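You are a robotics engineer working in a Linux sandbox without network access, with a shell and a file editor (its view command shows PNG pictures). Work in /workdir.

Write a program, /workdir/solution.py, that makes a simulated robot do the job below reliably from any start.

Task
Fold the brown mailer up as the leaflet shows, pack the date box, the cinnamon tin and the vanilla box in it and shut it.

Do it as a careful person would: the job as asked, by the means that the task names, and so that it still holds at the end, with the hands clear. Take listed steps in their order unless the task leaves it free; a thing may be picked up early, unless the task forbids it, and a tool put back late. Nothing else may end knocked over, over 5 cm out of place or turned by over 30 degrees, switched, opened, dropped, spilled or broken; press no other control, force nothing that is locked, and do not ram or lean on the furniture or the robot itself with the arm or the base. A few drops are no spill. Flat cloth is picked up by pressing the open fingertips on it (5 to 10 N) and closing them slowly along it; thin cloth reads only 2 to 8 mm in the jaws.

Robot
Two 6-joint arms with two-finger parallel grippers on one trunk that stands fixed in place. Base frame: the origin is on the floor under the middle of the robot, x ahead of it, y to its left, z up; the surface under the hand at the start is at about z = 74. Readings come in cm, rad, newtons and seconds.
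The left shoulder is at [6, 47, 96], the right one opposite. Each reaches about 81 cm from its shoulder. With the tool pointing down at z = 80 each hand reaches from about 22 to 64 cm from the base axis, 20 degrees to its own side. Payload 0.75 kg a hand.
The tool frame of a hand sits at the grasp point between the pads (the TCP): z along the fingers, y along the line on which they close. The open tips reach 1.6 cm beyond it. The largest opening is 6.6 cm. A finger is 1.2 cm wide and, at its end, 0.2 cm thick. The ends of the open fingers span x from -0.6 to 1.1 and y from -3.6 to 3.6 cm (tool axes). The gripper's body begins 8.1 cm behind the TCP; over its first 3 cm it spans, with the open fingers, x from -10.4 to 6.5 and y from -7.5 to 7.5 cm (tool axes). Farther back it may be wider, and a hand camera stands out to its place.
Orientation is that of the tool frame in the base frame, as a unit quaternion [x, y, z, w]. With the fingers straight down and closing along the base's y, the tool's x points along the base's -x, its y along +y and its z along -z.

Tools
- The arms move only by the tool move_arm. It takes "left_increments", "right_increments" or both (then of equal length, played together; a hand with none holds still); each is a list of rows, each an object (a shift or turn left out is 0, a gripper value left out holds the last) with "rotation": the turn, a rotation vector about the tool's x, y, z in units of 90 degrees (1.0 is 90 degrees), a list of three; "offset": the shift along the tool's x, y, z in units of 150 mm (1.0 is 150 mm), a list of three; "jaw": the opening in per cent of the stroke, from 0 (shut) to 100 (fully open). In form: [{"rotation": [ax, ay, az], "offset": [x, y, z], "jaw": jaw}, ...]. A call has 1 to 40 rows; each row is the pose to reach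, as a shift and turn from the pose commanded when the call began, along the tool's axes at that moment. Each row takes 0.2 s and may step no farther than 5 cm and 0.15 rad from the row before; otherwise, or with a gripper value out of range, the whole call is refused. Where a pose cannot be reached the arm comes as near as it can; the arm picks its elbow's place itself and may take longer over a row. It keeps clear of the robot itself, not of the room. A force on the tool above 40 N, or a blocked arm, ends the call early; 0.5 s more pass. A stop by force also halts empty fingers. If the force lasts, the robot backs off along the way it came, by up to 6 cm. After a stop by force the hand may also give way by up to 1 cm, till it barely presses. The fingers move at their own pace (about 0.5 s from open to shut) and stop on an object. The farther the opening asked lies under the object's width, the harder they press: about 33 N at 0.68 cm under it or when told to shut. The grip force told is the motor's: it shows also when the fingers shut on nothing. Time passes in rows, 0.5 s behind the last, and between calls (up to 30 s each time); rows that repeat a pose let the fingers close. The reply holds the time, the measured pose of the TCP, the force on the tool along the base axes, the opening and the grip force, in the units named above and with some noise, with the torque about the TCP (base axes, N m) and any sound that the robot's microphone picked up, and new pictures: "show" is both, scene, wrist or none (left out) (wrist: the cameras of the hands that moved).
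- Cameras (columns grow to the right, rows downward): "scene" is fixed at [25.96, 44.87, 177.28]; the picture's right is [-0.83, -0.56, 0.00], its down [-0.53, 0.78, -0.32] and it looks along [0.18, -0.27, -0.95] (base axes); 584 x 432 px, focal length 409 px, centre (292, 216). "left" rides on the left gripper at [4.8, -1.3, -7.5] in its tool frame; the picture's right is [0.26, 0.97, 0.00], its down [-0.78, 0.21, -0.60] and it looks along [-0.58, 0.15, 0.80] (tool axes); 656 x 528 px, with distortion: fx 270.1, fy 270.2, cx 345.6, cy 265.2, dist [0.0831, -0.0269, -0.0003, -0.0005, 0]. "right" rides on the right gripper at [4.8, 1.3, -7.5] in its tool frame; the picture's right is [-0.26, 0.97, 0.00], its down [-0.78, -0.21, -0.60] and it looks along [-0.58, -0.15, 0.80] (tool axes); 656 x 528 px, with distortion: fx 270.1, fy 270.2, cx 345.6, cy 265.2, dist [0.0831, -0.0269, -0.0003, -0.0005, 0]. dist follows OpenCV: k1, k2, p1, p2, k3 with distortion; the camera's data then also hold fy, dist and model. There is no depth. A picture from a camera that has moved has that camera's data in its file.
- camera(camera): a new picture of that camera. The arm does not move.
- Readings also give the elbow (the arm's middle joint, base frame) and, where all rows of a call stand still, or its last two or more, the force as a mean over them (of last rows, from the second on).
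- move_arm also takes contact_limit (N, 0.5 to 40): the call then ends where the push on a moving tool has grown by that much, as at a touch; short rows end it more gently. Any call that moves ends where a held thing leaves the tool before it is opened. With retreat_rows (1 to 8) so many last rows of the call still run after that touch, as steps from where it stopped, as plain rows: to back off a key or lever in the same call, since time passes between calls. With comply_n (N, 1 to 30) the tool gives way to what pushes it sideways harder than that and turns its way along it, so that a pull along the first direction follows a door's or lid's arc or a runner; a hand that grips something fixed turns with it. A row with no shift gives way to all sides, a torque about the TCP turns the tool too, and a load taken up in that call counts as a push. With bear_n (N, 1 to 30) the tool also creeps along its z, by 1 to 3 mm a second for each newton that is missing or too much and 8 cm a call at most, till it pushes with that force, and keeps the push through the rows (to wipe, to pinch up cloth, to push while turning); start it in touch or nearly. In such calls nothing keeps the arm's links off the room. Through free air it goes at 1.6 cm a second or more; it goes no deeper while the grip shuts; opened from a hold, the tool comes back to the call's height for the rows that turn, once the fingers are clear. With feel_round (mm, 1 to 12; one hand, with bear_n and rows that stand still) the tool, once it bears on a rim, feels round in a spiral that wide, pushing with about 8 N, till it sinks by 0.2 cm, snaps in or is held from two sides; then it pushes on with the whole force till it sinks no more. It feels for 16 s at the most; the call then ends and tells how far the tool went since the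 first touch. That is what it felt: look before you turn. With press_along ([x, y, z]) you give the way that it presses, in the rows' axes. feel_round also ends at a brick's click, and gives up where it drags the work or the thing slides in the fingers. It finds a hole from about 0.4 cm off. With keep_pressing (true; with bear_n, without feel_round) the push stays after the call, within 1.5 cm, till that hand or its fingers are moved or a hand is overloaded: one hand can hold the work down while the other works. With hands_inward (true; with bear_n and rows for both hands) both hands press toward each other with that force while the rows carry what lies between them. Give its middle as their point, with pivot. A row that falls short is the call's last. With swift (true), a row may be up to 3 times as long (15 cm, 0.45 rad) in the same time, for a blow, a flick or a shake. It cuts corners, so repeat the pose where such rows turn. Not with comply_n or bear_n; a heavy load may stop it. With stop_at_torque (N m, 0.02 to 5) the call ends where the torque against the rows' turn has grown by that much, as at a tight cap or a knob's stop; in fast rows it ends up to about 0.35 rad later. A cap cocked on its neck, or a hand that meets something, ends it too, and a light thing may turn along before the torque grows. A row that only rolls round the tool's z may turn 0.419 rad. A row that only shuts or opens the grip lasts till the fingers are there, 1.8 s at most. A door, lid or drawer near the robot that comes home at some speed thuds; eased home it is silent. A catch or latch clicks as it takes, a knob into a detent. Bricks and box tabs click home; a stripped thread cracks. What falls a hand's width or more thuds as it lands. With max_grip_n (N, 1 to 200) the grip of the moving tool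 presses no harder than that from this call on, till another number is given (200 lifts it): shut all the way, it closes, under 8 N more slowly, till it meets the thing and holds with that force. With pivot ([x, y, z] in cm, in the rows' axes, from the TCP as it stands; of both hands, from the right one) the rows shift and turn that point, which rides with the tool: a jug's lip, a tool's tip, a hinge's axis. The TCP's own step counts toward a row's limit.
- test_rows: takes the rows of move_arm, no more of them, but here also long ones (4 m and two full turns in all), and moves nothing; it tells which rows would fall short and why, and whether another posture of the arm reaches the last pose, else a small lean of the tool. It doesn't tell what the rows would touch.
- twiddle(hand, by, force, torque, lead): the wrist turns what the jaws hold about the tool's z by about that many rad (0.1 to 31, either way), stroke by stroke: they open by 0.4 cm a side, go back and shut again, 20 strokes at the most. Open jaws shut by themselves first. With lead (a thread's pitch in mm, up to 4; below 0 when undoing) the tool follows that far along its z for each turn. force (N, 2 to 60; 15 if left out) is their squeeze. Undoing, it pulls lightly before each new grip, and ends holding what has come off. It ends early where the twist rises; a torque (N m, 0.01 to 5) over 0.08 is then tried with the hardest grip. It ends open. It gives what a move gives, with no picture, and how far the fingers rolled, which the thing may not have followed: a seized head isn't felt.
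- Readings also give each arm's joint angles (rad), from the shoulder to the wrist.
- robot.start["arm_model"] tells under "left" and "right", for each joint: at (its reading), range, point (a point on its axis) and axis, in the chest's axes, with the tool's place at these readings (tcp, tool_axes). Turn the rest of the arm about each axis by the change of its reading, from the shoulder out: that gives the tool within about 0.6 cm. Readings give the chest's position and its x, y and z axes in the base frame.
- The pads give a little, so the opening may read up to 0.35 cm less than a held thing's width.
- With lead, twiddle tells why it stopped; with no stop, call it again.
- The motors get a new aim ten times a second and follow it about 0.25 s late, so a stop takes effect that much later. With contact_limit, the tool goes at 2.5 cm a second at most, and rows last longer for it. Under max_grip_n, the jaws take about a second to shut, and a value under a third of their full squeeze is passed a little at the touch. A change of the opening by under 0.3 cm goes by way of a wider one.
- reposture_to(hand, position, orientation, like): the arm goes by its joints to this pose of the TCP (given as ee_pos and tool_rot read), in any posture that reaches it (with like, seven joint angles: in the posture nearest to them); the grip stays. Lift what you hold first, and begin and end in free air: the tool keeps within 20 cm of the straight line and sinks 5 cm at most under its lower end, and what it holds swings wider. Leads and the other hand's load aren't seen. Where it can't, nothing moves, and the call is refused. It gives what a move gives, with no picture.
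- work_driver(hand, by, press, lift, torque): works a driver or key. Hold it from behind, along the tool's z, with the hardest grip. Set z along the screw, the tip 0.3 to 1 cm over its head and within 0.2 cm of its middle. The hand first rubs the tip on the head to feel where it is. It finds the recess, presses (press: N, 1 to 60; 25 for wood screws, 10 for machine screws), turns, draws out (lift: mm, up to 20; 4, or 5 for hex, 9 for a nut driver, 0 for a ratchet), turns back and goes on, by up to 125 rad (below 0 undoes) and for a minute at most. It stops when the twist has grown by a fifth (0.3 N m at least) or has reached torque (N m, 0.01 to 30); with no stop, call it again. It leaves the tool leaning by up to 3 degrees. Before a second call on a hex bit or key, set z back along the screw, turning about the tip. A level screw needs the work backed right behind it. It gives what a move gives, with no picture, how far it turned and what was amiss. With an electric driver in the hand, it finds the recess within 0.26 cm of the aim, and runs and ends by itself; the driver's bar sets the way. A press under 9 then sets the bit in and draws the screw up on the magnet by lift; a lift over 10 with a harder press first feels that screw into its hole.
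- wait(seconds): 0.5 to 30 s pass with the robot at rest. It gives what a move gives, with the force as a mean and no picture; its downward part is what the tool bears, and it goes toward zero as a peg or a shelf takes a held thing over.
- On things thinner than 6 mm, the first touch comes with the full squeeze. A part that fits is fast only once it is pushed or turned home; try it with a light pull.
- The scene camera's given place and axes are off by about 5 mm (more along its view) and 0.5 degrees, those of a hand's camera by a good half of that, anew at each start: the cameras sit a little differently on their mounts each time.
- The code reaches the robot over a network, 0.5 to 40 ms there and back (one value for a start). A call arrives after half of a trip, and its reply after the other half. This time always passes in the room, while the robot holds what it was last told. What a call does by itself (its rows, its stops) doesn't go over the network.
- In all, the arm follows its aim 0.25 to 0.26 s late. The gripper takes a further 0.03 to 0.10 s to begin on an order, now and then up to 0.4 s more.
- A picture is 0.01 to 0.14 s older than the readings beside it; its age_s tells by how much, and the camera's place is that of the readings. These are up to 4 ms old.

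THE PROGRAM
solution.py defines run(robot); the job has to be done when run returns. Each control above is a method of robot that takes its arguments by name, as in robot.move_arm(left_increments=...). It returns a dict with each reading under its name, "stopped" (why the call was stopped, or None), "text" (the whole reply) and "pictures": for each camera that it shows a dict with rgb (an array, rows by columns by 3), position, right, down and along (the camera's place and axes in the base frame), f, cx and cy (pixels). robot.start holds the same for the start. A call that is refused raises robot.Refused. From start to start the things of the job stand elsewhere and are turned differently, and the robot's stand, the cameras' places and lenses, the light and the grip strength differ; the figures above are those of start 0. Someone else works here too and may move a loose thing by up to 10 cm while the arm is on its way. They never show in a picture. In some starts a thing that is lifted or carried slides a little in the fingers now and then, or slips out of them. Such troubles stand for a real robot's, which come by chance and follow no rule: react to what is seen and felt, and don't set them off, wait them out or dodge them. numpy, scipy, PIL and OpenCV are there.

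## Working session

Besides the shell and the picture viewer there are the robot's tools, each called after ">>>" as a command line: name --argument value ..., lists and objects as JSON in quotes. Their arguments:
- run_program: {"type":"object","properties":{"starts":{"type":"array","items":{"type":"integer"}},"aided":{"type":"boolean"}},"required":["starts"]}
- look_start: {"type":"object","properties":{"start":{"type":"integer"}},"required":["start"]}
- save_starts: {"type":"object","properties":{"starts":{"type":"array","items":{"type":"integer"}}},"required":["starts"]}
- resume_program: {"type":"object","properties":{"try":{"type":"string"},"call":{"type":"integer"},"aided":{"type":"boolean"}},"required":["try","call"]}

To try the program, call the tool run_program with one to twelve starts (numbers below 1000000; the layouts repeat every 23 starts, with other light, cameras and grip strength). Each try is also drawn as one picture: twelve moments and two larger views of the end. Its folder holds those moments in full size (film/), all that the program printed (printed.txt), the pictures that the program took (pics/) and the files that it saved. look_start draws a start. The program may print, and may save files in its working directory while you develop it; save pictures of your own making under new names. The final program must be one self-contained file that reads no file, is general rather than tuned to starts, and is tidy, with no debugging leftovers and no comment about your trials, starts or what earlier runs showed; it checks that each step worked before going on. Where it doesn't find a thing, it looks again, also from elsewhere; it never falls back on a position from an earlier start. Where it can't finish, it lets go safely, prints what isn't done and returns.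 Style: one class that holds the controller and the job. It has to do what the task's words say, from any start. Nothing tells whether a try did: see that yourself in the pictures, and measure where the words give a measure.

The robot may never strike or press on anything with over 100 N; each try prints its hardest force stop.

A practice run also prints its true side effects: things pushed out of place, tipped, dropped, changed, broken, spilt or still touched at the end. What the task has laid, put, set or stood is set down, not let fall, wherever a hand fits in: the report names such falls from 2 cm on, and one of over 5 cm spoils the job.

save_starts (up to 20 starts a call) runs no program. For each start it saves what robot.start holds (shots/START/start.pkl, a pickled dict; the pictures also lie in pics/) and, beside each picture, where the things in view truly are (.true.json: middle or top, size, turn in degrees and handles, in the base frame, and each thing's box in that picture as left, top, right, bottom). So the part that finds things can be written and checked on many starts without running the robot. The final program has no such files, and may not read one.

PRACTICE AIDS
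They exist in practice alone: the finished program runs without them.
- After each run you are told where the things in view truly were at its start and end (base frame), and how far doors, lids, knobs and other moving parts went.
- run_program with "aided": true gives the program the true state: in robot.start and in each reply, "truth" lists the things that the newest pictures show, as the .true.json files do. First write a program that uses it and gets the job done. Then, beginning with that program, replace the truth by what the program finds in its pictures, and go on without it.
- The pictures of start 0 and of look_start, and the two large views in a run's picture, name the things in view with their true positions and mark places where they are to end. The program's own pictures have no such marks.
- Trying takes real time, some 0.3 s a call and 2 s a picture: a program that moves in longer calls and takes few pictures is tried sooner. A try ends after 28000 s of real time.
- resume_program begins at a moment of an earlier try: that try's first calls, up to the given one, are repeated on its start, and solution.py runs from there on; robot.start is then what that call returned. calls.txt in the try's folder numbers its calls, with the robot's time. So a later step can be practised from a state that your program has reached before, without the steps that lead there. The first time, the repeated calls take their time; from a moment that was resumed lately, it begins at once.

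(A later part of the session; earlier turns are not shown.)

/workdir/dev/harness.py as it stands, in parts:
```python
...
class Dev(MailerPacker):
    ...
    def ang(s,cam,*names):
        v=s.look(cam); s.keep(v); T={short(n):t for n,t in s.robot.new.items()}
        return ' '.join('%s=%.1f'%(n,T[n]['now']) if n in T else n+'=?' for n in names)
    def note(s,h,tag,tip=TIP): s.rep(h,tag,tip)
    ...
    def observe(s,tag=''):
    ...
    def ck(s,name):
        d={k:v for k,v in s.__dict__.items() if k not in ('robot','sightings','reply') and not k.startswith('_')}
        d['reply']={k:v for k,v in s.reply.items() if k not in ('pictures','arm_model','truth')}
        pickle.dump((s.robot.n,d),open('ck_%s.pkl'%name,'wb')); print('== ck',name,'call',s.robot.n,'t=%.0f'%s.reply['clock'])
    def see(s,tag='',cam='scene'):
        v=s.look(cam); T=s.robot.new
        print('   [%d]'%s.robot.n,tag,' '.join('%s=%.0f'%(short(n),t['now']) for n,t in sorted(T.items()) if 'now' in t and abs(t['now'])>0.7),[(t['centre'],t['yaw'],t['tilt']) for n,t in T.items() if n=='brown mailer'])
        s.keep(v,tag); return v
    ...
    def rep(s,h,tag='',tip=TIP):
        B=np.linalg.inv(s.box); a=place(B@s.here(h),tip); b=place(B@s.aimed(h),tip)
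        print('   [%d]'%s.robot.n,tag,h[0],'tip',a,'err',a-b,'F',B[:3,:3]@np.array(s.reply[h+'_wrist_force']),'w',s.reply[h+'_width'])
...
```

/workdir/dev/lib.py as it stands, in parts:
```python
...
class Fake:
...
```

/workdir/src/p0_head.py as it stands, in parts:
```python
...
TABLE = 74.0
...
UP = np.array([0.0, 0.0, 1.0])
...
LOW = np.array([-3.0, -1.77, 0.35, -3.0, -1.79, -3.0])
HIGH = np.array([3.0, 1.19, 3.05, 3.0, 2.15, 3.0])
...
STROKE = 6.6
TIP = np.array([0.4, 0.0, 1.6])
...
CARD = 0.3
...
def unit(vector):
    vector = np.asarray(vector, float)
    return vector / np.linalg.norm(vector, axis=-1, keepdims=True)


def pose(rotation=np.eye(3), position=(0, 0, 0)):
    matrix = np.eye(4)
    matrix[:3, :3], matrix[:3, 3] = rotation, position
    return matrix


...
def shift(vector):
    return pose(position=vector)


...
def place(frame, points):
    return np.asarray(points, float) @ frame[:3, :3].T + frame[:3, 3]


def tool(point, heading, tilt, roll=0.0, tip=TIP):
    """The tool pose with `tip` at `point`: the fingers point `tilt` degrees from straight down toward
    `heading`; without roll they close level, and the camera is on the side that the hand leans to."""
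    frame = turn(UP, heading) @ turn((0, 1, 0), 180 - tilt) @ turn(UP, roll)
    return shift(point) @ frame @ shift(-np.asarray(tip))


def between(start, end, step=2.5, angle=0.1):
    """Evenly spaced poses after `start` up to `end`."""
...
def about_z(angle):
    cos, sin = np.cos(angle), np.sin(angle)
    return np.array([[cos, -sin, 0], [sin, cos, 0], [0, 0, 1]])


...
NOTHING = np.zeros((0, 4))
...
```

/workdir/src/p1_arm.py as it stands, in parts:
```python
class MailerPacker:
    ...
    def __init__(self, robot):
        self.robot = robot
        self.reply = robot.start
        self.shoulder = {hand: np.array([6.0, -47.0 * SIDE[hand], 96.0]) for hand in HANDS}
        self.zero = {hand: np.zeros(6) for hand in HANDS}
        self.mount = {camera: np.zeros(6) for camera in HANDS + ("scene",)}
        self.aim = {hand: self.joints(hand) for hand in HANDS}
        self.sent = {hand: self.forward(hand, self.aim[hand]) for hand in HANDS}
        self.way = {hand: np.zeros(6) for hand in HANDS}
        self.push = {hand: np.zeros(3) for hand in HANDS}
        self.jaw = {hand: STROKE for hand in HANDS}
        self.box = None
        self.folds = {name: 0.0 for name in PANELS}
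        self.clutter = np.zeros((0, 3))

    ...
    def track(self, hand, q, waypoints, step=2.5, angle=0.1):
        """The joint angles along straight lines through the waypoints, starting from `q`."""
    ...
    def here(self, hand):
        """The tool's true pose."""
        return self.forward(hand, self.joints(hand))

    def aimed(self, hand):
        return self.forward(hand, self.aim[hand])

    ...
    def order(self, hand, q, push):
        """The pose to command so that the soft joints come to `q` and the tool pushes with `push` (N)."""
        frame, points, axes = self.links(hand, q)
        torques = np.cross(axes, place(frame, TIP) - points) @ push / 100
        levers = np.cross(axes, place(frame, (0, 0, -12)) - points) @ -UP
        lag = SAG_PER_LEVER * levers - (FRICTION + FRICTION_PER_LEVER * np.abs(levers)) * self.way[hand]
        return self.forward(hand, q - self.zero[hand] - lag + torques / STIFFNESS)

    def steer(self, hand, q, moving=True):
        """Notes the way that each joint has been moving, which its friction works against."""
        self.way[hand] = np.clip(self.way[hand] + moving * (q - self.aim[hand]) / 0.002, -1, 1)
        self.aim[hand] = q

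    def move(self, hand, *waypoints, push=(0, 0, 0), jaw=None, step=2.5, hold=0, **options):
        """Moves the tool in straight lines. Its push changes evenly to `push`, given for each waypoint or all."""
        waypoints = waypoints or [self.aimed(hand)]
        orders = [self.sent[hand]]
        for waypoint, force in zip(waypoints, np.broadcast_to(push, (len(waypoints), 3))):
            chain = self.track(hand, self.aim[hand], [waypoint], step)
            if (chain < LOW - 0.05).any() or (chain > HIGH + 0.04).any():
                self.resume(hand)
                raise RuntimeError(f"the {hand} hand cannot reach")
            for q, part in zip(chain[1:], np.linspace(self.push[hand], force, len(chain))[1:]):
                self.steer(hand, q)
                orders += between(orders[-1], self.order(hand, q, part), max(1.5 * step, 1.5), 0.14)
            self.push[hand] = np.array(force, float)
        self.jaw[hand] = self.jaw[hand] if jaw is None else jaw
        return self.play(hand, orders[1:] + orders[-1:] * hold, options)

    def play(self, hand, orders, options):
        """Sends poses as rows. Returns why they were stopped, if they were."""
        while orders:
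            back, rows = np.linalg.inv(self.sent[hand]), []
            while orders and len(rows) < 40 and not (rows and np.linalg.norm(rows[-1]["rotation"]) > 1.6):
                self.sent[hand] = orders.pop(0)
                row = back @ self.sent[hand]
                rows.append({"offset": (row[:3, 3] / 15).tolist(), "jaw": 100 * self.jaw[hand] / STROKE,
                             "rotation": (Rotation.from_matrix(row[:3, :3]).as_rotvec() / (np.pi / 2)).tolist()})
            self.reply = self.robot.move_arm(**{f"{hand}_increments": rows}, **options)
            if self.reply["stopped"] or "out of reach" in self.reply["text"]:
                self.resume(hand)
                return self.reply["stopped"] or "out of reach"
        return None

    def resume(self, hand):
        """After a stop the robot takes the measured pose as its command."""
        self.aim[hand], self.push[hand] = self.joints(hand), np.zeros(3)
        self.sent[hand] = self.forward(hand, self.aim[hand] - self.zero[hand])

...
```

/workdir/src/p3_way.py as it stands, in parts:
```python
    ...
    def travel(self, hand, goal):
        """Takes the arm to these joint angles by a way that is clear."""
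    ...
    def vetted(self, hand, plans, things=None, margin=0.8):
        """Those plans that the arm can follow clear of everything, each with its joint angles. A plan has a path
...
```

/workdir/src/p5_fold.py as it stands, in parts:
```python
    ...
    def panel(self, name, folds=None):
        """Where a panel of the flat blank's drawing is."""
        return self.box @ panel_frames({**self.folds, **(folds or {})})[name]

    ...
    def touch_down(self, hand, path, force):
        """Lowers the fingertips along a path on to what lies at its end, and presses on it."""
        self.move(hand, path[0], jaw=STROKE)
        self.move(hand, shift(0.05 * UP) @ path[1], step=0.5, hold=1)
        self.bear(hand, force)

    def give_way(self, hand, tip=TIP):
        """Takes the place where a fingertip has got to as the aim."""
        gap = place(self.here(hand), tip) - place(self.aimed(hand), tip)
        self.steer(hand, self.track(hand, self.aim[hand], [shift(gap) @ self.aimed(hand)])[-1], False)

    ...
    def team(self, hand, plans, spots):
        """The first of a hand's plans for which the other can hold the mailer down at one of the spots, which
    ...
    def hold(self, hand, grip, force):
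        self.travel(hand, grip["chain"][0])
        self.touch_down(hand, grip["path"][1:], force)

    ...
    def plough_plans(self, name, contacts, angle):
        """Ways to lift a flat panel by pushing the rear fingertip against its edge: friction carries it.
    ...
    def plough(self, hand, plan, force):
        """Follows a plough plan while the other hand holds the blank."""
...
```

```bash
cd /workdir; cat src/p5_fold.py dev/harness.py dev/build.py dev/e4.py dev/e3.py dev/show.py dev/lib.py
```

```text
    # ------------------------------------------------------------------------------ holding and carrying

    def panel(self, name, folds=None):
        """Where a panel of the flat blank's drawing is."""
        return self.box @ panel_frames({**self.folds, **(folds or {})})[name]

    def bear(self, hand, force):
        """Presses down until the tool feels this force."""
        for _ in range(12):
            missing = force - self.reply[f"{hand}_wrist_force"][2]
            if abs(missing) < 1 + force / 10:
                return
            self.move(hand, push=self.push[hand] - np.clip(0.6 * missing, -10, 6) * UP, hold=1)

    def touch_down(self, hand, path, force):
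        """Lowers the fingertips along a path on to what lies at its end, and presses on it."""
        self.move(hand, path[0], jaw=STROKE)
        self.move(hand, shift(0.05 * UP) @ path[1], step=0.5, hold=1)
        self.bear(hand, force)

    def give_way(self, hand, tip=TIP):
        """Takes the place where a fingertip has got to as the aim."""
        gap = place(self.here(hand), tip) - place(self.aimed(hand), tip)
        self.steer(hand, self.track(hand, self.aim[hand], [shift(gap) @ self.aimed(hand)])[-1], False)

    def press_plans(self, hand, spots):
        """Ways to set the open fingertips on spots (panel, u, v) that lie flat, the most upright first."""
        for tilt in range(0, 46, 9):
            for name, u, v in spots:
                point = place(self.box, (u, v, CARD))
                for swerve, roll in itertools.product((0, 20, -20, 40, -40), (0, 180)):
                    corner = TIP + (0.5 - roll / 180, 0, 0)
                    path = [tool(point + height * UP, self.bearing(hand, point) + swerve, tilt, roll, corner)
                            for height in (6, 1, 0)]
                    yield {"path": path, "touch": [name for name in PANELS if self.lies_flat(name)]}

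    def lies_flat(self, name):
        return name is None or abs(self.folds[name]) < 4 and self.lies_flat(PANELS[name][0])

    def team(self, hand, plans, spots):
        """The first of a hand's plans for which the other can hold the mailer down at one of the spots, which
        may depend on the plan. Returns both plans."""
        holder = OTHER[hand]
        for plan in itertools.islice(self.vetted(hand, plans, self.clutter), 12):
            swept = [self.clutter] + [self.card_points(folds, self.moved_by(folds)) for folds in plan["folds"][::2]]
            swept += [part for q in plan["chain"] for part in self.arm_points(hand, q, plan.get("jaw", STROKE))]
            for grip in self.vetted(holder, self.press_plans(holder, plan.get("spots", spots)), np.vstack(swept), 1.2):
                return plan, grip
        raise RuntimeError("the hands find no way to work together")

    @staticmethod
    def moved_by(folds):
        """The panels that move with these creases."""
        names = []
        for name, (parent, *_) in PANELS.items():
            if name in folds or parent in names:
                names.append(name)
        return names

    def hold(self, hand, grip, force):
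        self.travel(hand, grip["chain"][0])
        self.touch_down(hand, grip["path"][1:], force)

    def let_go(self, hand):
        """Takes the pressing fingertips off."""
        self.move(hand)
        self.move(hand, shift(6 * UP) @ self.aimed(hand))

    # ---------------------------------------------------------------------------------------- ploughing

    def plough_plans(self, name, contacts, angle):
        """Ways to lift a flat panel by pushing the rear fingertip against its edge: friction carries it.
        A contact is a point of the edge and the heading of the push, both on the blank, and how far the hand
        may lean sideways."""
        for (u, v, heading, most), lean, tilt, roll in itertools.product(
                contacts, (0, 10, -10, 22, -22, 34, -34, 44, -44), (15, 5), (90, -90)):
            if abs(lean) > most:
                continue
            tip = TIP + (0.5 * np.sign(roll * lean) * (abs(lean) > 10), -np.sign(roll) * STROKE / 2, 0)
            along = about_z(np.radians(heading))[:, 0]
            facing = self.box @ turn(UP, heading) @ turn((1, 0, 0), lean) @ tool((0, 0, 0), 0, tilt, roll, (0, 0, 0))
            folds = [{name: 0.0}] * 3 + [{name: part} for part in np.linspace(0, angle, 7)]
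            points = [place(self.box, (u, v, height) - 0.7 * along) for height in (4.5, 0.9, 0.05)]
            points += [place(self.panel(name, state), (u, v, 0.1)) for state in folds[3:]]
            spots = [(panel, *spot) for panel, spot in self.spots_along((u, v), along[:2]) if panel != name]
            yield {"path": [pose(facing[:3, :3], point) @ shift(-tip) for point in points], "folds": folds,
                   "touch": [name], "tip": tip, "spots": spots,
                   "ways": [self.panel(name, state)[:3, :3] @ along for state in folds[3:]]}

    def spots_along(self, start, way):
        """Spots well inside flat panels on a line over the blank, the farthest first."""
        flat = [name for name in PANELS if self.lies_flat(name)]
        for distance in range(48, 17, -3):
            spot = start + distance * way
            ring = [[name for name in flat if cv2.pointPolygonTest(np.float32(PANELS[name][3]), tuple(spot + gap), True)
                     > -0.4] for gap in ((0, 0), (3, 0), (0, 3), (-3, 0), (0, -3))]
            if all(ring):
                yield ring[0][0], spot

    def plough(self, hand, plan, force):
        """Follows a plough plan while the other hand holds the blank."""
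        path, tip, ways = plan["path"], plan["tip"], np.array(plan["ways"])
        self.travel(hand, plan["chain"][0])
        self.touch_down(hand, path[1:3], 4)
        down = self.push[hand][2] + 2
        for _ in range(8):
            self.give_way(hand, tip)
            self.move(hand, push=7 * ways[0] + down * UP, hold=1)
            felt = np.array(self.reply[f"{hand}_wrist_force"])
            self.note(hand, "dock", tip)
            if -felt @ ways[0] > max(felt[2], 0) + 3.5:
                break
            down += np.clip(0.5 * (felt[2] - 2), -1.5, 5)
        self.move(hand, push=force * ways[0] + (down + 1) * UP, hold=1)
        self.note(hand, "full", tip)
        self.give_way(hand, tip)
        offset = shift(place(self.aimed(hand), tip) - place(path[3], tip))
        self.move(hand, *[offset @ waypoint for waypoint in path[4:]], push=force * ways[1:], step=0.4)
        self.note(hand, "up", tip)
        self.move(hand, shift(-2.5 * ways[-1] + UP) @ self.aimed(hand), step=1.5)


# ======== development harness (not part of the final program) ========
import pickle, base64, zlib, time, traceback
np.set_printoptions(precision=2, suppress=True, linewidth=200)
def short(n): return n.replace('brown mailer ','').replace('right ','R').replace('left ','L').replace(' wall','').replace('wall ','').replace('lid wing','wing').replace('tuck ','').replace(' ','')
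def yaw_of(T): return np.degrees(np.arctan2(T[1,0],T[0,0]))
LOG=[]
NAMES={'front wall':'front','back wall':'back','lid':'lid','tuck flap':'flap',**{f'{d} {a}':f'{d} {b}' for d in HANDS for a,b in (('front ear','front ear'),('back ear','back ear'),('outer wall','outer'),('wall top','top'),('inner wall','inner'),('lid wing','wing'))}}
MID={'front':(0,-9.8),'back':(0,9.8),'lid':(0,19.65),'flap':(0,29.0),**{f'{d} {a}':(SIDE[d]*u,0) for d in HANDS for a,u in (('outer',13.97),('top',17.97),('inner',21.85))}}
class Spy:
    def __init__(s,robot,n=0): s.r=robot; s.n=n; s.start=robot.start; s.Refused=robot.Refused; s.truth={}; s.new={}; s.sounds=[]
    def __getattr__(s,name):
        if name.startswith('__'): raise AttributeError(name)
        def f(**kw):
            r=getattr(s.r,name)(**kw); s.n+=1
            if r.get('truth'): s.new={t['name']:t for t in r['truth']}; s.truth.update(s.new)
            if r.get('stopped'): print('   [%d] STOPPED'%s.n,r['stopped'])
            for l in r['text'].split('\n'):
                if 'sound' in l.lower() or 'heard' in l or 'click' in l or 'thud' in l or 'out of reach' in l: print('   [%d]'%s.n,l[:150])
            return r
        return f
class Dev(MailerPacker):
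    def play(s,h,orders,options):
        r=MailerPacker.play(s,h,orders,options)
        if not r: LOG.append((s.robot.n,h,s.sent[h],s.joints(h)-s.zero[h],np.r_[s.reply[h+'_wrist_force'],s.reply[h+'_wrist_torque']],s.way[h].copy(),s.push[h].copy(),s.aim[h]-s.zero[h]))
        return r
    def ang(s,cam,*names):
        v=s.look(cam); s.keep(v); T={short(n):t for n,t in s.robot.new.items()}
        return ' '.join('%s=%.1f'%(n,T[n]['now']) if n in T else n+'=?' for n in names)
    def note(s,h,tag,tip=TIP): s.rep(h,tag,tip)
    def truth_box(s):
        T={n.replace('brown mailer ',''):t for n,t in s.robot.new.items()}
        t=T.get('brown mailer')
        if t is None: return None
        return on_table(t['centre'][0],t['centre'][1],np.radians(t['yaw']))
    def observe(s,tag=''):
        s.see(tag)
        for n,t in s.robot.new.items():
            if n.startswith('brown mailer ') and 'now' in t: s.folds[NAMES[n[13:]]]=t['now']
        B=s.truth_box()
        if B is None: print('   no box in truth'); return
        P,Q=[(0,0)],[B[:2,3]]; F=panel_frames(s.folds)
        for n,t in s.robot.new.items():
            if n.startswith('brown mailer ') and 'now' in t and NAMES[n[13:]] in MID and s.lies_flat(NAMES[n[13:]]): P.append(MID[NAMES[n[13:]]]); Q.append(t['centre'][:2])
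        if len(P)>2:
            P,Q=np.array(P,float),np.array(Q,float); a=P-P.mean(0); b=Q-Q.mean(0); y=np.arctan2((a[:,0]*b[:,1]-a[:,1]*b[:,0]).sum(),(a*b).sum())
            B=on_table(*(Q.mean(0)-about_z(y)[:2,:2]@P.mean(0)),y)
        if not hasattr(s,'fix'): s.fix=s.box@np.linalg.inv(B)
        s.box=s.fix@B
        b=s.robot.truth.get('goods board')
        if b and len(s.clutter)==0:
            g=np.array([(x,y,z) for x in np.linspace(-.5,.5,11)*b['size'][0] for y in np.linspace(-.5,.5,13)*b['size'][1] for z in (1.6,)])
            s.clutter=balls(place(s.fix@on_table(*b['centre'][:2],np.radians(b['yaw'])),g))
    def ck(s,name):
        d={k:v for k,v in s.__dict__.items() if k not in ('robot','sightings','reply') and not k.startswith('_')}
        d['reply']={k:v for k,v in s.reply.items() if k not in ('pictures','arm_model','truth')}
        pickle.dump((s.robot.n,d),open('ck_%s.pkl'%name,'wb')); print('== ck',name,'call',s.robot.n,'t=%.0f'%s.reply['clock'])
    def see(s,tag='',cam='scene'):
        v=s.look(cam); T=s.robot.new
        print('   [%d]'%s.robot.n,tag,' '.join('%s=%.0f'%(short(n),t['now']) for n,t in sorted(T.items()) if 'now' in t and abs(t['now'])>0.7),[(t['centre'],t['yaw'],t['tilt']) for n,t in T.items() if n=='brown mailer'])
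        s.keep(v,tag); return v
    def keep(s,v,tag=''):
        pickle.dump(dict(view={k:x for k,x in v.items() if k!='log'},box=s.box,folds=dict(s.folds),truth=dict(s.robot.truth),new=list(s.robot.new),aim={h:s.joints(h) for h in HANDS},jaw=dict(s.jaw),tag=tag),open('v%03d.pkl'%s.robot.n,'wb'))
    def rep(s,h,tag='',tip=TIP):
        B=np.linalg.inv(s.box); a=place(B@s.here(h),tip); b=place(B@s.aimed(h),tip)
        print('   [%d]'%s.robot.n,tag,h[0],'tip',a,'err',a-b,'F',B[:3,:3]@np.array(s.reply[h+'_wrist_force']),'w',s.reply[h+'_width'])
def run(robot):
    if CK:
        n,d=pickle.loads(zlib.decompress(base64.b64decode(CK))); m=Dev.__new__(Dev); m.__dict__.update(d); m.robot=Spy(robot,n)
    else: m=Dev(Spy(robot))
    try: experiment(m)
    except Exception: print(''.join(traceback.format_exc().splitlines(True)[-7:]))
    pickle.dump(LOG,open('log.pkl','wb'))
import sys,glob,pickle,base64,zlib,os
# usage: build.py experiment.py [checkpoint.pkl]   |   build.py final
os.chdir('/workdir')
src=''.join(open(f).read() for f in sorted(glob.glob('src/p[0-8]*.py')))
if sys.argv[1]=='final': out=src+open('src/p9_run.py').read()
else:
    ck=''
    if len(sys.argv)>2:
        b=open(sys.argv[2],'rb').read(); ck=base64.b64encode(zlib.compress(b)).decode(); print('resume: try',os.path.dirname(sys.argv[2]),'call',pickle.loads(b)[0])
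    out=src+open('dev/harness.py').read()+open(sys.argv[1]).read()+'\nCK=%r\n'%ck
compile(out,'solution.py','exec'); open('solution.py','w').write(out)
def experiment(m):
    m.clutter=NOTHING; m.observe(); t=time.process_time()
    plan,grip=m.team('left',m.plough_plans('left wing',[(-15.65,22.5,a,10) for a in (-35,-50)],60),())
    print('cpu',time.process_time()-t,np.degrees(plan['chain'][[0,-1]]),np.degrees(grip['chain'][-1]),place(np.linalg.inv(m.box)@grip['path'][-1],TIP))
    m.hold('right',grip,26); m.rep('right'); m.observe('held')
    m.plough('left',plan,15); m.observe('ploughed'); m.ck('wing')
def experiment(m):
    h='left'; nm='Lfrontear'
    def st(C):
        B=np.linalg.inv(C); a=place(B@m.here(h),tip); F=B[:3,:3]@m.reply[h+'_wrist_force']; return '(%.2f %.2f %.2f|%.1f %.1f %.1f)'%(*a,*F)
    L=5.75; C=m.box@shift((-10,-8.5,0)); e=C[:3,0]; N=16
    tip,P=m.scoop_plan(L,15,-90,1,0,0); P=m.approach(h,[C@p for p in P])
    m.move(h,P[1]); m.touch_down(h,P[2],4); base=m.push[h].copy(); o=[st(C)]
    for _ in range(3):
        gap=m.give_way(h,tip); m.move(h,push=base+6*e+2*UP,hold=1); o.append(st(C))
    m.move(h,push=base+N*e+2*UP,hold=1); o.append(st(C)); m.give_way(h,tip); T=m.aimed(h); p0=place(T,tip); print(*o)
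    for a in (10,20,30,40,50):
        R=C@turn((0,1,0),a); p=place(R@np.linalg.inv(C),p0); m.move(h,shift(p-p0)@T,step=0.4,push=N*R[:3,0])
    print(m.ang(h,nm)); m.move(h,shift(-4*e)@m.aimed(h),jaw=0); print(m.ang(h,nm))
    tip=TIP; C=C@shift((0,-1,0))
    at=lambda a,r=4.2: C@tool(place(turn((0,1,0),a),(-r,0,-0.1)),0,35,-90)
    m.move(h,shift(-3*e)@at(10),at(10))
    for a,w in ((60,0),(90,0),(90,15),(120,0),(150,0),(150,15)):
        m.move(h,*[at(x) for x in np.arange(20,a+1,10)],step=1,hold=1+w*5); s=m.ang('left',nm),st(C@turn((0,1,0),a))
        m.move(h,*[at(x) for x in np.arange(a-10,9,-10)],step=1); s2=m.ang('left',nm); m.robot.wait(seconds=10); print(a,w,*s,'->',s2,m.ang('left',nm))
# show.py RUN calls... [crop l t r b] [scale]
import sys,pickle,numpy as np,cv2
def show(run,calls,crop=None,k=1,cols=3,out='/workdir/dev/v.png',gain=1.0):
    ims=[]
    for c in calls:
        d=pickle.load(open(f'{run}/v{c:03d}.pkl','rb')); im=d['view']['rgb']
        if crop: im=im[crop[1]:crop[3],crop[0]:crop[2]]
        im=cv2.resize(np.clip(im*gain,0,255).astype(np.uint8),None,fx=k,fy=k,interpolation=cv2.INTER_CUBIC).copy()
        cv2.putText(im,str(c),(4,16),0,0.55,(255,255,0),2); ims.append(im)
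    H=max(i.shape[0] for i in ims); W=max(i.shape[1] for i in ims)
    ims=[np.pad(i,((0,H-i.shape[0]),(0,W-i.shape[1]),(0,0))) for i in ims]
    while len(ims)%cols and len(ims)>cols: ims.append(ims[0]*0)
    cv2.imwrite(out,np.vstack([np.hstack(ims[i:i+cols]) for i in range(0,len(ims),cols)])[...,::-1])
if __name__=='__main__':
    a=sys.argv
    show(a[1],[int(x) for x in a[2].split(',')],eval(a[3]) if len(a)>3 else None,float(a[4]) if len(a)>4 else 1,int(a[5]) if len(a)>5 else 3)
import sys,pickle,json,glob,time,os
import numpy as np
np.set_printoptions(precision=2,suppress=True,linewidth=200)
SRC=''.join(open(f).read() for f in sorted(glob.glob('/workdir/src/p[0-8]*.py')))
exec(compile(SRC,'src','exec'))
sys.path.insert(0,'/workdir/dev')
from mont import mont
class Fake:
    def __init__(s,i):
        s.start=pickle.load(open(f'/workdir/shots/{i}/start.pkl','rb')); s.pics=dict(s.start['pictures'])
        s.truth={t['name']:t for c in ('left','right','scene') for t in json.load(open(glob.glob(f'/workdir/shots/{i}/pics/*{c}.true.json')[0]))['things']}
    def camera(s,camera): return {'pictures':{camera:s.pics[camera]}}
def yaw_of(T): return np.degrees(np.arctan2(T[1,0],T[0,0]))
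```

View /workdir/start0/pics/000_scene.png

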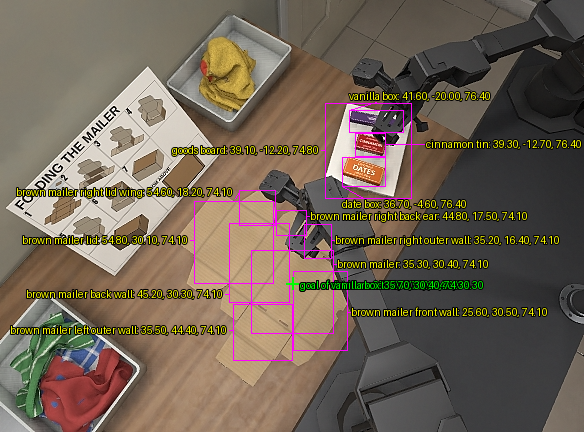

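```bash
cd /workdir; cat > dev/e5.py <<'EOF'
def experiment(m):
    m.clutter=NOTHING; m.observe(); h='left'
    plan,grip=m.team('left',m.plough_plans('left wing',[(-15.65,22.5,a,10) for a in (-35,-50)],60),())
    m.hold('right',grip,26)
    path, tip, ways = plan["path"], plan["tip"], np.array(plan["ways"])
    m.travel(h, plan["chain"][0]); m.touch_down(h, path[1:3], 4)
    down = m.push[h][2] + 2
    for _ in range(8):
        m.give_way(h, tip); m.move(h, push=7 * ways[0] + down * UP, hold=1)
        felt = np.array(m.reply[f"{h}_wrist_force"])
        if -felt @ ways[0] > max(felt[2], 0) + 3.5: break
        down += np.clip(0.5 * (felt[2] - 2), -1.5, 5)
    m.rep(h,'dock',tip); m.ck('dock')
    N=16
    m.move(h, push=N * ways[0] + (down + 1) * UP, hold=1); m.rep(h,'full',tip); m.give_way(h,tip)
    p0=place(m.aimed(h),tip); T=m.aimed(h)
    for a in range(4,61,4):
        R=m.panel('left wing',{'left wing':a})@np.linalg.inv(m.panel('left wing',{'left wing':0}))
        m.move(h,shift(place(R,p0)-p0)@T,push=N*R[:3,:3]@ways[0],step=0.3)
        m.rep(h,'%d %s'%(a,m.ang(h,'Lwing')),tip)
EOF
python3 dev/build.py dev/e5.py runs/011_start0/ck_cal.pkl
```

```text
resume: try runs/011_start0 call 54
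```

>>> resume_program --try "runs/011_start0" --call 54 --aided true

```text
start 0: the program ran to its end; ended at 95 s after 47 calls; force stops 0; side effects: kit box right side is still touched; kit box right inner is still touched; picture: runs/025_start0/film.png
truly, at the start (base frame, cm): brown mailer middle [35.3, 30.4, 74.1], turned -91.0 degrees; date box middle [36.7, -4.6, 76.4], turned -166.0 degrees; brown mailer inside top [35.7, 30.4, 74.3], turned -91.0 degrees; cinnamon tin middle [39.3, -12.7, 76.4], turned -162.0 degrees; vanilla box middle [41.6, -20.0, 76.4], turned -159.0 degrees; brown mailer right outer wall middle [35.2, 16.4, 74.1], turned to 0.0 degrees (shut 90.0, open 0.0); goods board middle [39.1, -12.2, 74.8], turned -162.0 degrees; brown mailer right front ear middle [25.5, 17.8, 74.1], turned to -0.0 degrees (shut 90.0, open 0.0); brown mailer right wall top middle [35.1, 12.4, 74.1], turned to 0.0 degrees (shut 90.0, open 0.0); brown mailer front wall middle [25.6, 30.5, 74.1], turned to 0.0 degrees (shut 90.0, open 0.0); brown mailer right back ear middle [44.8, 17.5, 74.1], turned to 0.0 degrees (shut 90.0, open 0.0); brown mailer back wall middle [45.2, 30.3, 74.1], turned to -0.0 degrees (shut 90.0, open 0.0); brown mailer right inner wall middle [35.1, 8.5, 74.1], turned to 0.0 degrees (shut 90.0, open 0.0); brown mailer right lid wing middle [54.6, 18.2, 74.1], turned to 0.0 degrees (shut 90.0, open 0.0); brown mailer left outer wall middle [35.5, 44.4, 74.1], turned to 0.0 degrees (shut 90.0, open 0.0); brown mailer lid middle [54.8, 30.1, 74.1], turned to -0.0 degrees (shut 90.0, open 0.0)
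truly, at the end (base frame, cm): brown mailer middle [35.4, 30.5, 74.2], turned -91.0 degrees; date box middle [36.7, -4.6, 76.4], turned -166.0 degrees; brown mailer inside top [35.8, 30.5, 74.3], turned -91.0 degrees; cinnamon tin middle [39.3, -12.7, 76.4], turned -162.0 degrees; vanilla box middle [41.6, -20.0, 76.4], turned -159.0 degrees; brown mailer right wall top middle [35.1, 12.5, 74.1], turned to 0.1 degrees (shut 90.0, open 0.0); brown mailer right inner wall middle [35.1, 8.6, 74.1], turned to 0.0 degrees (shut 90.0, open 0.0); brown mailer right outer wall middle [35.2, 16.5, 74.1], turned to -0.1 degrees (shut 90.0, open 0.0); brown mailer left lid wing middle [55.0, 42.1, 74.6], turned to 9.9 degrees (shut 90.0, open 0.0); brown mailer lid middle [54.8, 30.2, 74.1], turned to 0.0 degrees (shut 90.0, open 0.0); brown mailer right front ear middle [25.5, 17.8, 74.2], turned to 0.0 degrees (shut 90.0, open 0.0); brown mailer left back ear middle [45.2, 43.1, 74.2], turned to 0.0 degrees (shut 90.0, open 0.0); brown mailer back wall middle [45.2, 30.3, 74.2], turned to -0.0 degrees (shut 90.0, open 0.0); brown mailer right back ear middle [44.9, 17.6, 74.2], turned to 0.0 degrees (shut 90.0, open 0.0); brown mailer tuck flap middle [64.1, 30.1, 74.2], turned to 0.0 degrees (shut 90.0, open 0.0); brown mailer front wall middle [25.6, 30.6, 74.2], turned to 0.0 degrees (shut 90.0, open 0.0)
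truly, parts that move: brown mailer right outer wall turns from 90 (shut) to 0 (open) degrees: 0 at the start, -0.1 to 0 on the way, -0.1 at the end; brown mailer right front ear turns from 90 (shut) to 0 (open) degrees: -0 at the start, -0 to -0 on the way, 0 at the end; brown mailer right wall top turns from 90 (shut) to 0 (open) degrees: 0 at the start, 0 to 0.1 on the way, 0.1 at the end; brown mailer front wall turns from 90 (shut) to 0 (open) degrees: 0 at the start, 0 to 0 on the way, 0 at the end; brown mailer right back ear turns from 90 (shut) to 0 (open) degrees: 0 at the start, 0 to 0 on the way, 0 at the end; brown mailer back wall turns from 90 (shut) to 0 (open) degrees: -0 at the start, -0 to 0.3 on the way, -0 at the end; brown mailer right inner wall turns from 90 (shut) to 0 (open) degrees: 0 at the start, 0 to 0.1 on the way, 0 at the end; brown mailer right lid wing turns from 90 (shut) to 0 (open) degrees: 0 at the start, 0 to 0 on the way, 0 at the end
   [55]   [([35.3, 30.4, 74.1], -91.0, 0)]
   [70] dock l tip [-15.65  22.39   0.09] err [ 0.19 -0.07  0.02] F [-6.82  6.88  2.3 ] w 6.61
== ck dock call 70 t=80
   [71] full l tip [-15.62  22.4    0.06] err [ 0.23 -0.07 -0.01] F [-15.53  13.56  -0.4 ] w 6.62
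   [73] 4 Lwing=2.8 l tip [-15.62  22.36   0.46] err [-0.01 -0.03 -0.05] F [-14.73  14.97  -1.3 ] w 6.62
   [75] 8 Lwing=4.4 l tip [-15.66  22.32   0.61] err [-0.09 -0.07 -0.35] F [-13.73  12.97  -0.6 ] w 6.62
   [77] 12 Lwing=9.1 l tip [-15.54  22.36   1.09] err [-0.04 -0.03 -0.32] F [-13.63  11.97  -1.5 ] w 6.62
   [79] 16 Lwing=11.7 l tip [-15.51  22.34   1.4 ] err [-0.12 -0.05 -0.44] F [-13.23  12.17  -0.8 ] w 6.62
   [81] 20 Lwing=15.1 l tip [-15.43  22.28   1.75] err [-0.17 -0.11 -0.53] F [-13.43  11.37   0.4 ] w 6.62
   [83] 24 Lwing=19.1 l tip [-15.36  22.35   2.15] err [-0.26 -0.04 -0.54] F [-13.22   8.77   0.7 ] w 6.62
   [85] 28 Lwing=23.5 l tip [-15.13  22.33   2.61] err [-0.22 -0.06 -0.49] F [-12.42   8.57   1.7 ] w 6.61
   [87] 32 Lwing=28.1 l tip [-14.97  22.37   3.14] err [-0.28 -0.03 -0.36] F [-11.72   7.87   3.4 ] w 6.61
   [89] 36 Lwing=9.9 l tip [-11.67  21.66   3.41] err [ 2.77 -0.74 -0.46] F [-0.1  1.  -0.1] w 6.61
   [91] 40 Lwing=9.9 l tip [-9.21 21.18  3.4 ] err [ 4.96 -1.22 -0.83] F [-0.5  0.9 -0.6] w 6.61
   [93] 44 Lwing=9.9 l tip [-9.35 20.99  3.35] err [ 4.53 -1.4  -1.22] F [ 1.   0.2 -0.4] w 6.61
   [95] 48 Lwing=9.9 l tip [-9.35 20.98  3.35] err [ 4.2  -1.41 -1.54] F [ 0.99  2.7  -0.1 ] w 6.61
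   [97] 52 Lwing=9.9 l tip [-9.38 20.82  3.42] err [ 3.83 -1.57 -1.76] F [-0.01  2.7  -1.2 ] w 6.61
   [99] 56 Lwing=9.9 l tip [-9.41 20.75  3.42] err [ 3.44 -1.65 -2.03] F [ 0.3  2.1 -2.1] w 6.61
   [101] 60 Lwing=9.9 l tip [-9.48 20.48  3.44] err [ 2.99 -1.91 -2.25] F [-0.1  0.3 -1.6] w 6.61
```

```bash
cd /workdir; python3 - <<'EOF'
import re
s=open('src/p1_arm.py').read()
a=s.index('    def move(self'); b=s.index('    def resume(self')
s=s[:a]+'''    def move(self, hand, *waypoints, push=(0, 0, 0), jaw=None, step=2.5, hold=0, **options):
        """Moves the tool in straight lines. Its push and its opening change evenly to `push` and `jaw`, which
        are given for each waypoint or for all."""
        waypoints = waypoints or [self.aimed(hand)]
        jaws = np.broadcast_to(self.jaw[hand] if jaw is None else jaw, len(waypoints))
        orders, openings = [self.sent[hand]], []
        for waypoint, force, opening in zip(waypoints, np.broadcast_to(push, (len(waypoints), 3)), jaws):
            chain = self.track(hand, self.aim[hand], [waypoint], step)
            if (chain < LOW - 0.05).any() or (chain > HIGH + 0.04).any():
                self.resume(hand)
                raise RuntimeError(f"the {hand} hand cannot reach")
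            for q, part in zip(chain[1:], np.linspace(self.push[hand], force, len(chain))[1:]):
                self.steer(hand, q)
                orders += between(orders[-1], self.order(hand, q, part), max(1.5 * step, 1.5), 0.14)
            openings += list(np.linspace(self.jaw[hand], opening, len(orders) - len(openings))[1:])
            self.push[hand], self.jaw[hand] = np.array(force, float), float(opening)
        orders = list(zip(orders[1:], openings))
        return self.play(hand, orders + orders[-1:] * hold, options)

    def play(self, hand, orders, options):
        """Sends poses and openings as rows. Returns why they were stopped, if they were."""
        while orders:
            back, rows = np.linalg.inv(self.sent[hand]), []
            while orders and len(rows) < 40 and not (rows and np.linalg.norm(rows[-1]["rotation"]) > 1.6):
                self.sent[hand], opening = orders.pop(0)
                row = back @ self.sent[hand]
                rows.append({"offset": (row[:3, 3] / 15).tolist(), "jaw": float(np.clip(100 * opening / STROKE, 0, 100)),
                             "rotation": (Rotation.from_matrix(row[:3, :3]).as_rotvec() / (np.pi / 2)).tolist()})
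            self.reply = self.robot.move_arm(**{f"{hand}_increments": rows}, **options)
            if self.reply["stopped"] or "out of reach" in self.reply["text"]:
                self.resume(hand)
                return self.reply["stopped"] or "out of reach"
        return None

'''+s[b:]
open('src/p1_arm.py','w').write(s)
s=open('src/p0_head.py').read().replace("self.clutter = np.zeros((0, 3))","self.clutter = NOTHING")
open('src/p0_head.py','w').write(s)
EOF
python3 - <<'EOF'
import sys; sys.path.insert(0,'/workdir/dev')
from lib import *
for i in range(23):
    f=Fake(i); T=f.truth
    if i==0: print([ (n,t.get('centre'),t.get('size')) for n,t in T.items() if not n.startswith('brown mailer ')])
    b=T['brown mailer']; g=T['goods board']
    print(i,b['centre'][:2],b['yaw'],'board',g['centre'][:2],g['yaw'],end=' | ' if i%2==0 else '\n')
EOF
cat dev/lay.py
```

```text
[('brown mailer', [35.3, 30.4, 74.1], [20.6, 12.3, 0.3]), ('date box', [36.7, -4.6, 76.4], [10.5, 5.0, 1.7]), ('cinnamon tin', [39.3, -12.7, 76.4], [8.0, 4.5, 1.6]), ('vanilla box', [41.6, -20.0, 76.4], [15.0, 3.0, 1.6]), ('goods board', [39.1, -12.2, 74.8], [19.0, 25.0, 1.6])]
0 [35.3, 30.4] -91.0 board [39.1, -12.2] -162.0 | 1 [34.6, 19.7] -80.0 board [49.0, -22.8] 152.0
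2 [39.7, 22.7] -66.0 board [49.9, -25.4] -82.0 | 3 [27.9, 23.3] -86.0 board [44.2, -25.7] 0.0
exec(open('/workdir/dev/lib.py').read())
for i in range(4,23):
    f=Fake(i); t=f.truth; b=t.get('goods board'); mm=t.get('brown mailer') or t.get('brown mailer inside')
    o=[i,'blank',mm and (mm['centre'][:2],mm['yaw'])]
    if b:
        s=b['size']; c=np.array(b['centre']); R=about_z(np.radians(b['yaw']))
        cs=np.array([c+R@np.array([a*s[0]/2,d*s[1]/2,0]) for a in(-1,1) for d in(-1,1)])
        k=cs[np.argsort(-cs[:,1])][:2]; o+=['corners',np.round(k[:,:2]).astype(int).tolist(),'xmin %.0f'%cs[:,0].min()]
    print(*o,'goods',[np.round(t[n]['centre'][:2]).astype(int).tolist() for n in('date box','cinnamon tin','vanilla box') if n in t])
ims=[]
for i in range(23):
    v=Fake(i).pics['scene']; v=dict(v,pose=pose(np.c_[v['right'],v['down'],v['along']],v['position']))
    X,Y=np.meshgrid(np.arange(90,0,-0.5),np.arange(80,-60,-0.5),indexing='ij')
    p=project(v,np.stack([X,Y,X*0+74],-1)).astype(np.float32)
    im=cv2.remap(v['rgb'],p[...,0],p[...,1],1)[...,::-1].copy(); cv2.putText(im,str(i),(4,18),0,0.6,(0,255,255),2)
    cv2.line(im,(160,0),(160,180),(255,255,0),1); cv2.line(im,(0,100),(280,100),(255,255,0),1); ims.append(im)
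mont(ims,'/workdir/dev/v.png',5)Traceback (most recent call last):
  File "<stdin>", line 6, in <module>
KeyError: 'goods board'
```

```bash
cd /workdir; python3 dev/lay.py
```

```text
4 blank ([30.7, 14.4], -74.0) goods [[40, -32], [48, -28], [54, -24]]
5 blank ([36.3, 28.6], -66.0) goods [[60, -12], [51, -12], [43, -11]]
6 blank ([40.2, 24.0], -69.0) corners [[51, -6], [26, -8]] xmin 26 goods [[47, -16], [38, -16], [31, -17]]
7 blank ([27.4, 32.5], -93.0) corners [[35, 1], [53, -3]] xmin 29 goods [[43, -5], [41, -14], [39, -21]]
8 blank ([32.4, 17.5], -90.0) corners [[44, -15], [65, -29]] xmin 33 goods [[42, -25], [50, -30], [56, -34]]
9 blank ([38.4, 31.9], -92.0) corners [[26, -1], [45, -1]] xmin 26 goods [[35, -21], [35, -13], [35, -5]]
10 blank ([44.5, 27.1], -57.0) corners [[36, -5], [57, -19]] xmin 26 goods [[48, -24], [41, -20], [34, -16]]
11 blank ([32.0, 24.9], -60.0) corners [[37, -4], [59, -15]] xmin 28 goods [[36, -14], [44, -18], [51, -22]]
12 blank ([34.3, 24.9], -87.0) corners [[32, -4], [55, -13]] xmin 25 goods [[48, -20], [40, -17], [32, -14]]
13 blank ([38.0, 10.7], -59.0) corners [[29, -25], [53, -31]] xmin 24 goods [[46, -39], [38, -37], [30, -35]]
14 blank ([34.1, 19.9], -79.0) corners [[36, -11], [55, -13]] xmin 33 goods [[45, -16], [44, -25], [43, -33]]
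15 blank ([44.4, 27.6], -32.0) corners [[44, -5], [25, -5]] xmin 25 goods [[35, -25], [35, -17], [35, -9]]
16 blank ([34.4, 32.0], -114.0) goods [[35, -20], [40, -13], [46, -8]]
17 blank ([38.0, 22.5], -66.0) corners [[49, -9], [31, -14]] xmin 31 goods [[47, -31], [44, -23], [42, -16]]
18 blank ([34.2, 29.3], -57.0) corners [[57, -8], [38, -8]] xmin 38 goods [[47, -12], [47, -21], [48, -29]]
19 blank ([37.5, 28.7], -90.0) corners [[36, -2], [55, -3]] xmin 33 goods [[45, -7], [44, -16], [43, -23]]
20 blank ([41.3, 29.7], -54.0) corners [[45, -5], [26, -6]] xmin 26 goods [[36, -10], [36, -18], [36, -26]]
21 blank ([49.8, 30.7], 6.0) corners [[36, -1], [53, -10]] xmin 25 goods [[42, -9], [38, -17], [35, -24]]
22 blank ([33.1, 22.1], -86.0) corners [[55, -7], [67, -22]] xmin 35 goods [[45, -28], [51, -22], [57, -17]]
```

View /workdir/dev/v.png

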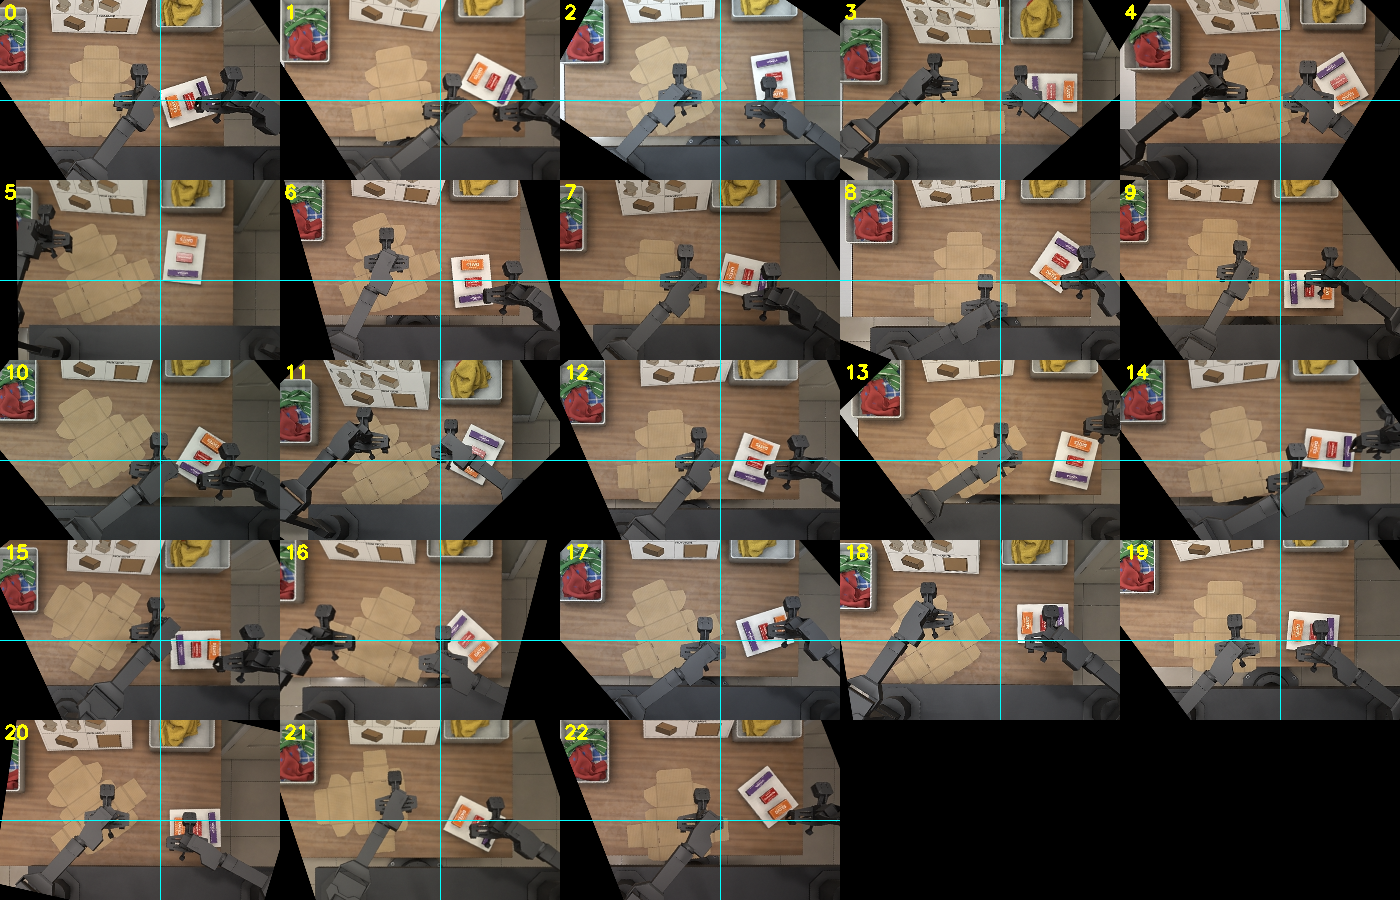

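```bash
cd /workdir; python3 - <<'EOF'
s=open('src/p5_fold.py').read()
a=s.index('    def plough(self')
s=s[:a]+'''    def plough(self, hand, plan, force):
        """Follows a plough plan while the other hand holds the blank. Returns how high the edge came."""
        path, tip, ways = plan["path"], plan["tip"], plan["ways"]
        self.travel(hand, plan["chain"][0])
        self.touch_down(hand, path[1:3], 4)
        down = self.push[hand][2] + 2
        for _ in range(8):
            self.give_way(hand, tip)
            self.move(hand, push=7 * ways[0] + down * UP, hold=1)
            if -self.felt(hand) @ ways[0] > max(self.felt(hand)[2], 0) + 3.5:
                break
            down += np.clip(0.5 * (self.felt(hand)[2] - 2), -1.5, 5)
        push, height = force, 0.0
        self.move(hand, push=push * ways[0] + (down + 1) * UP, hold=1)
        self.give_way(hand, tip)
        offset = shift(place(self.aimed(hand), tip) - place(path[3], tip))
        for waypoint, way in zip(path[4:], ways[1:]):
            push = min(push + 0.6 * (force + self.felt(hand) @ way), force + 8)
            self.move(hand, offset @ waypoint, push=push * way, step=0.3)
            self.note(hand, "up", tip)
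            if -self.felt(hand) @ way < 6:
                break
            height = place(self.here(hand), tip)[2] - TABLE
        else:
            self.move(hand, push=(0, 0, 0), step=1.0)
        self.move(hand, shift(-2.5 * ways[0] + UP) @ self.aimed(hand), step=1.5)
        return height

    # ------------------------------------------------------------------------------ scooping and pinching

    @staticmethod
    def pinch_pose(point, heading, roll):
        """The tool's pose on the blank's drawing when it pinches the card with its fingertips at a point."""
        return tool((*point, CARD / 2), heading, 90, roll)

    def scoop_plans(self, name, edges, angles, depth):
        """Ways to slip the lower finger under a panel's raised edge and lift the panel till it lies along the
        finger. An edge is a point of it and the heading of the finger, both on the blank."""
        for (u, v, heading), angle, roll in itertools.product(edges, angles, (90, -90)):
            along = about_z(np.radians(heading))[:, 0]
            pinch = self.pinch_pose((u, v) + depth * along[:2], heading, roll)
            under = self.panel(name, {name: angle}) @ shift((STROKE - CARD) / 2 * UP) @ pinch
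            tip = TIP - (0, np.sign(under[2, 1]) * STROKE / 2, 0)
            edge, inward = place(self.panel(name), (u, v, 0)), unit(under[:3, 2] * (1, 1, 0))
            edge[2] = max(edge[2] - 1.3, TABLE + 0.45)
            points = [edge - 3.5 * inward + 5 * UP, edge - 1.8 * inward, edge + 0.9 * inward]
            yield {"path": [pose(under[:3, :3], point) @ shift(-tip) for point in points] + [under],
                   "folds": [{}] * 3 + [{name: angle}], "touch": [name], "pinch": pinch, "tip": tip}

    def scoop(self, hand, plan):
        self.travel(hand, plan["chain"][0])
        self.move(hand, plan["path"][1], jaw=STROKE, step=1.5)
        self.move(hand, *plan["path"][2:], step=0.8)
        self.folds.update(plan["folds"][-1])
'''
s=s.replace('''    def bear(self, hand, force):''','''    def felt(self, hand):
        return np.array(self.reply[f"{hand}_wrist_force"])

    def bear(self, hand, force):''').replace('''self.reply[f"{hand}_wrist_force"][2]''','self.felt(hand)[2]')
open('src/p5_fold.py','w').write(s)
EOF
cat > dev/e6.py <<'EOF'
def experiment(m):
    m.clutter=NOTHING; m.observe(); h='left'; W='left wing'
    plan,grip=m.team(h,m.plough_plans(W,[(-15.65,22.5,a,10) for a in (-35,-50)],42),())
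    m.hold('right',grip,26)
    print('height',m.plough(h,plan,19)); m.observe('ploughed'); m.ck('plough')
    plan=next(m.vetted(h,m.scoop_plans(W,[(-15.65,20.2,a) for a in (15,30,0)],(40,50),3.5)))
    print(np.degrees(plan['chain'][[0,-1]]))
    m.scoop(h,plan); m.rep(h,'scooped',plan['tip']); m.observe(); m.see('',h)
    m.folds[W]=plan['folds'][-1][W]; m.pinch=plan['pinch']
    m.move(h,m.panel(W)@m.pinch,jaw=0,step=0.7,hold=2); m.rep(h,'pinched'); print(m.reply['left_gripper_force']); m.observe(); m.see('',h); m.ck('pinch')
    for st in ({'back':10,'lid':0},{'back':20,'lid':0},{'back':20,'lid':-10,W:30},{'back':30,'lid':-20,W:30},{'back':40,'lid':-30,W:30},{'back':50,'lid':-40,W:30}):
        m.move(h,m.panel(W,{W:40,**st})@m.pinch,step=1,hold=1); m.rep(h,str(st)); m.see()
EOF
python3 dev/build.py dev/e6.py runs/011_start0/ck_cal.pkl
```

```text
resume: try runs/011_start0 call 54
```

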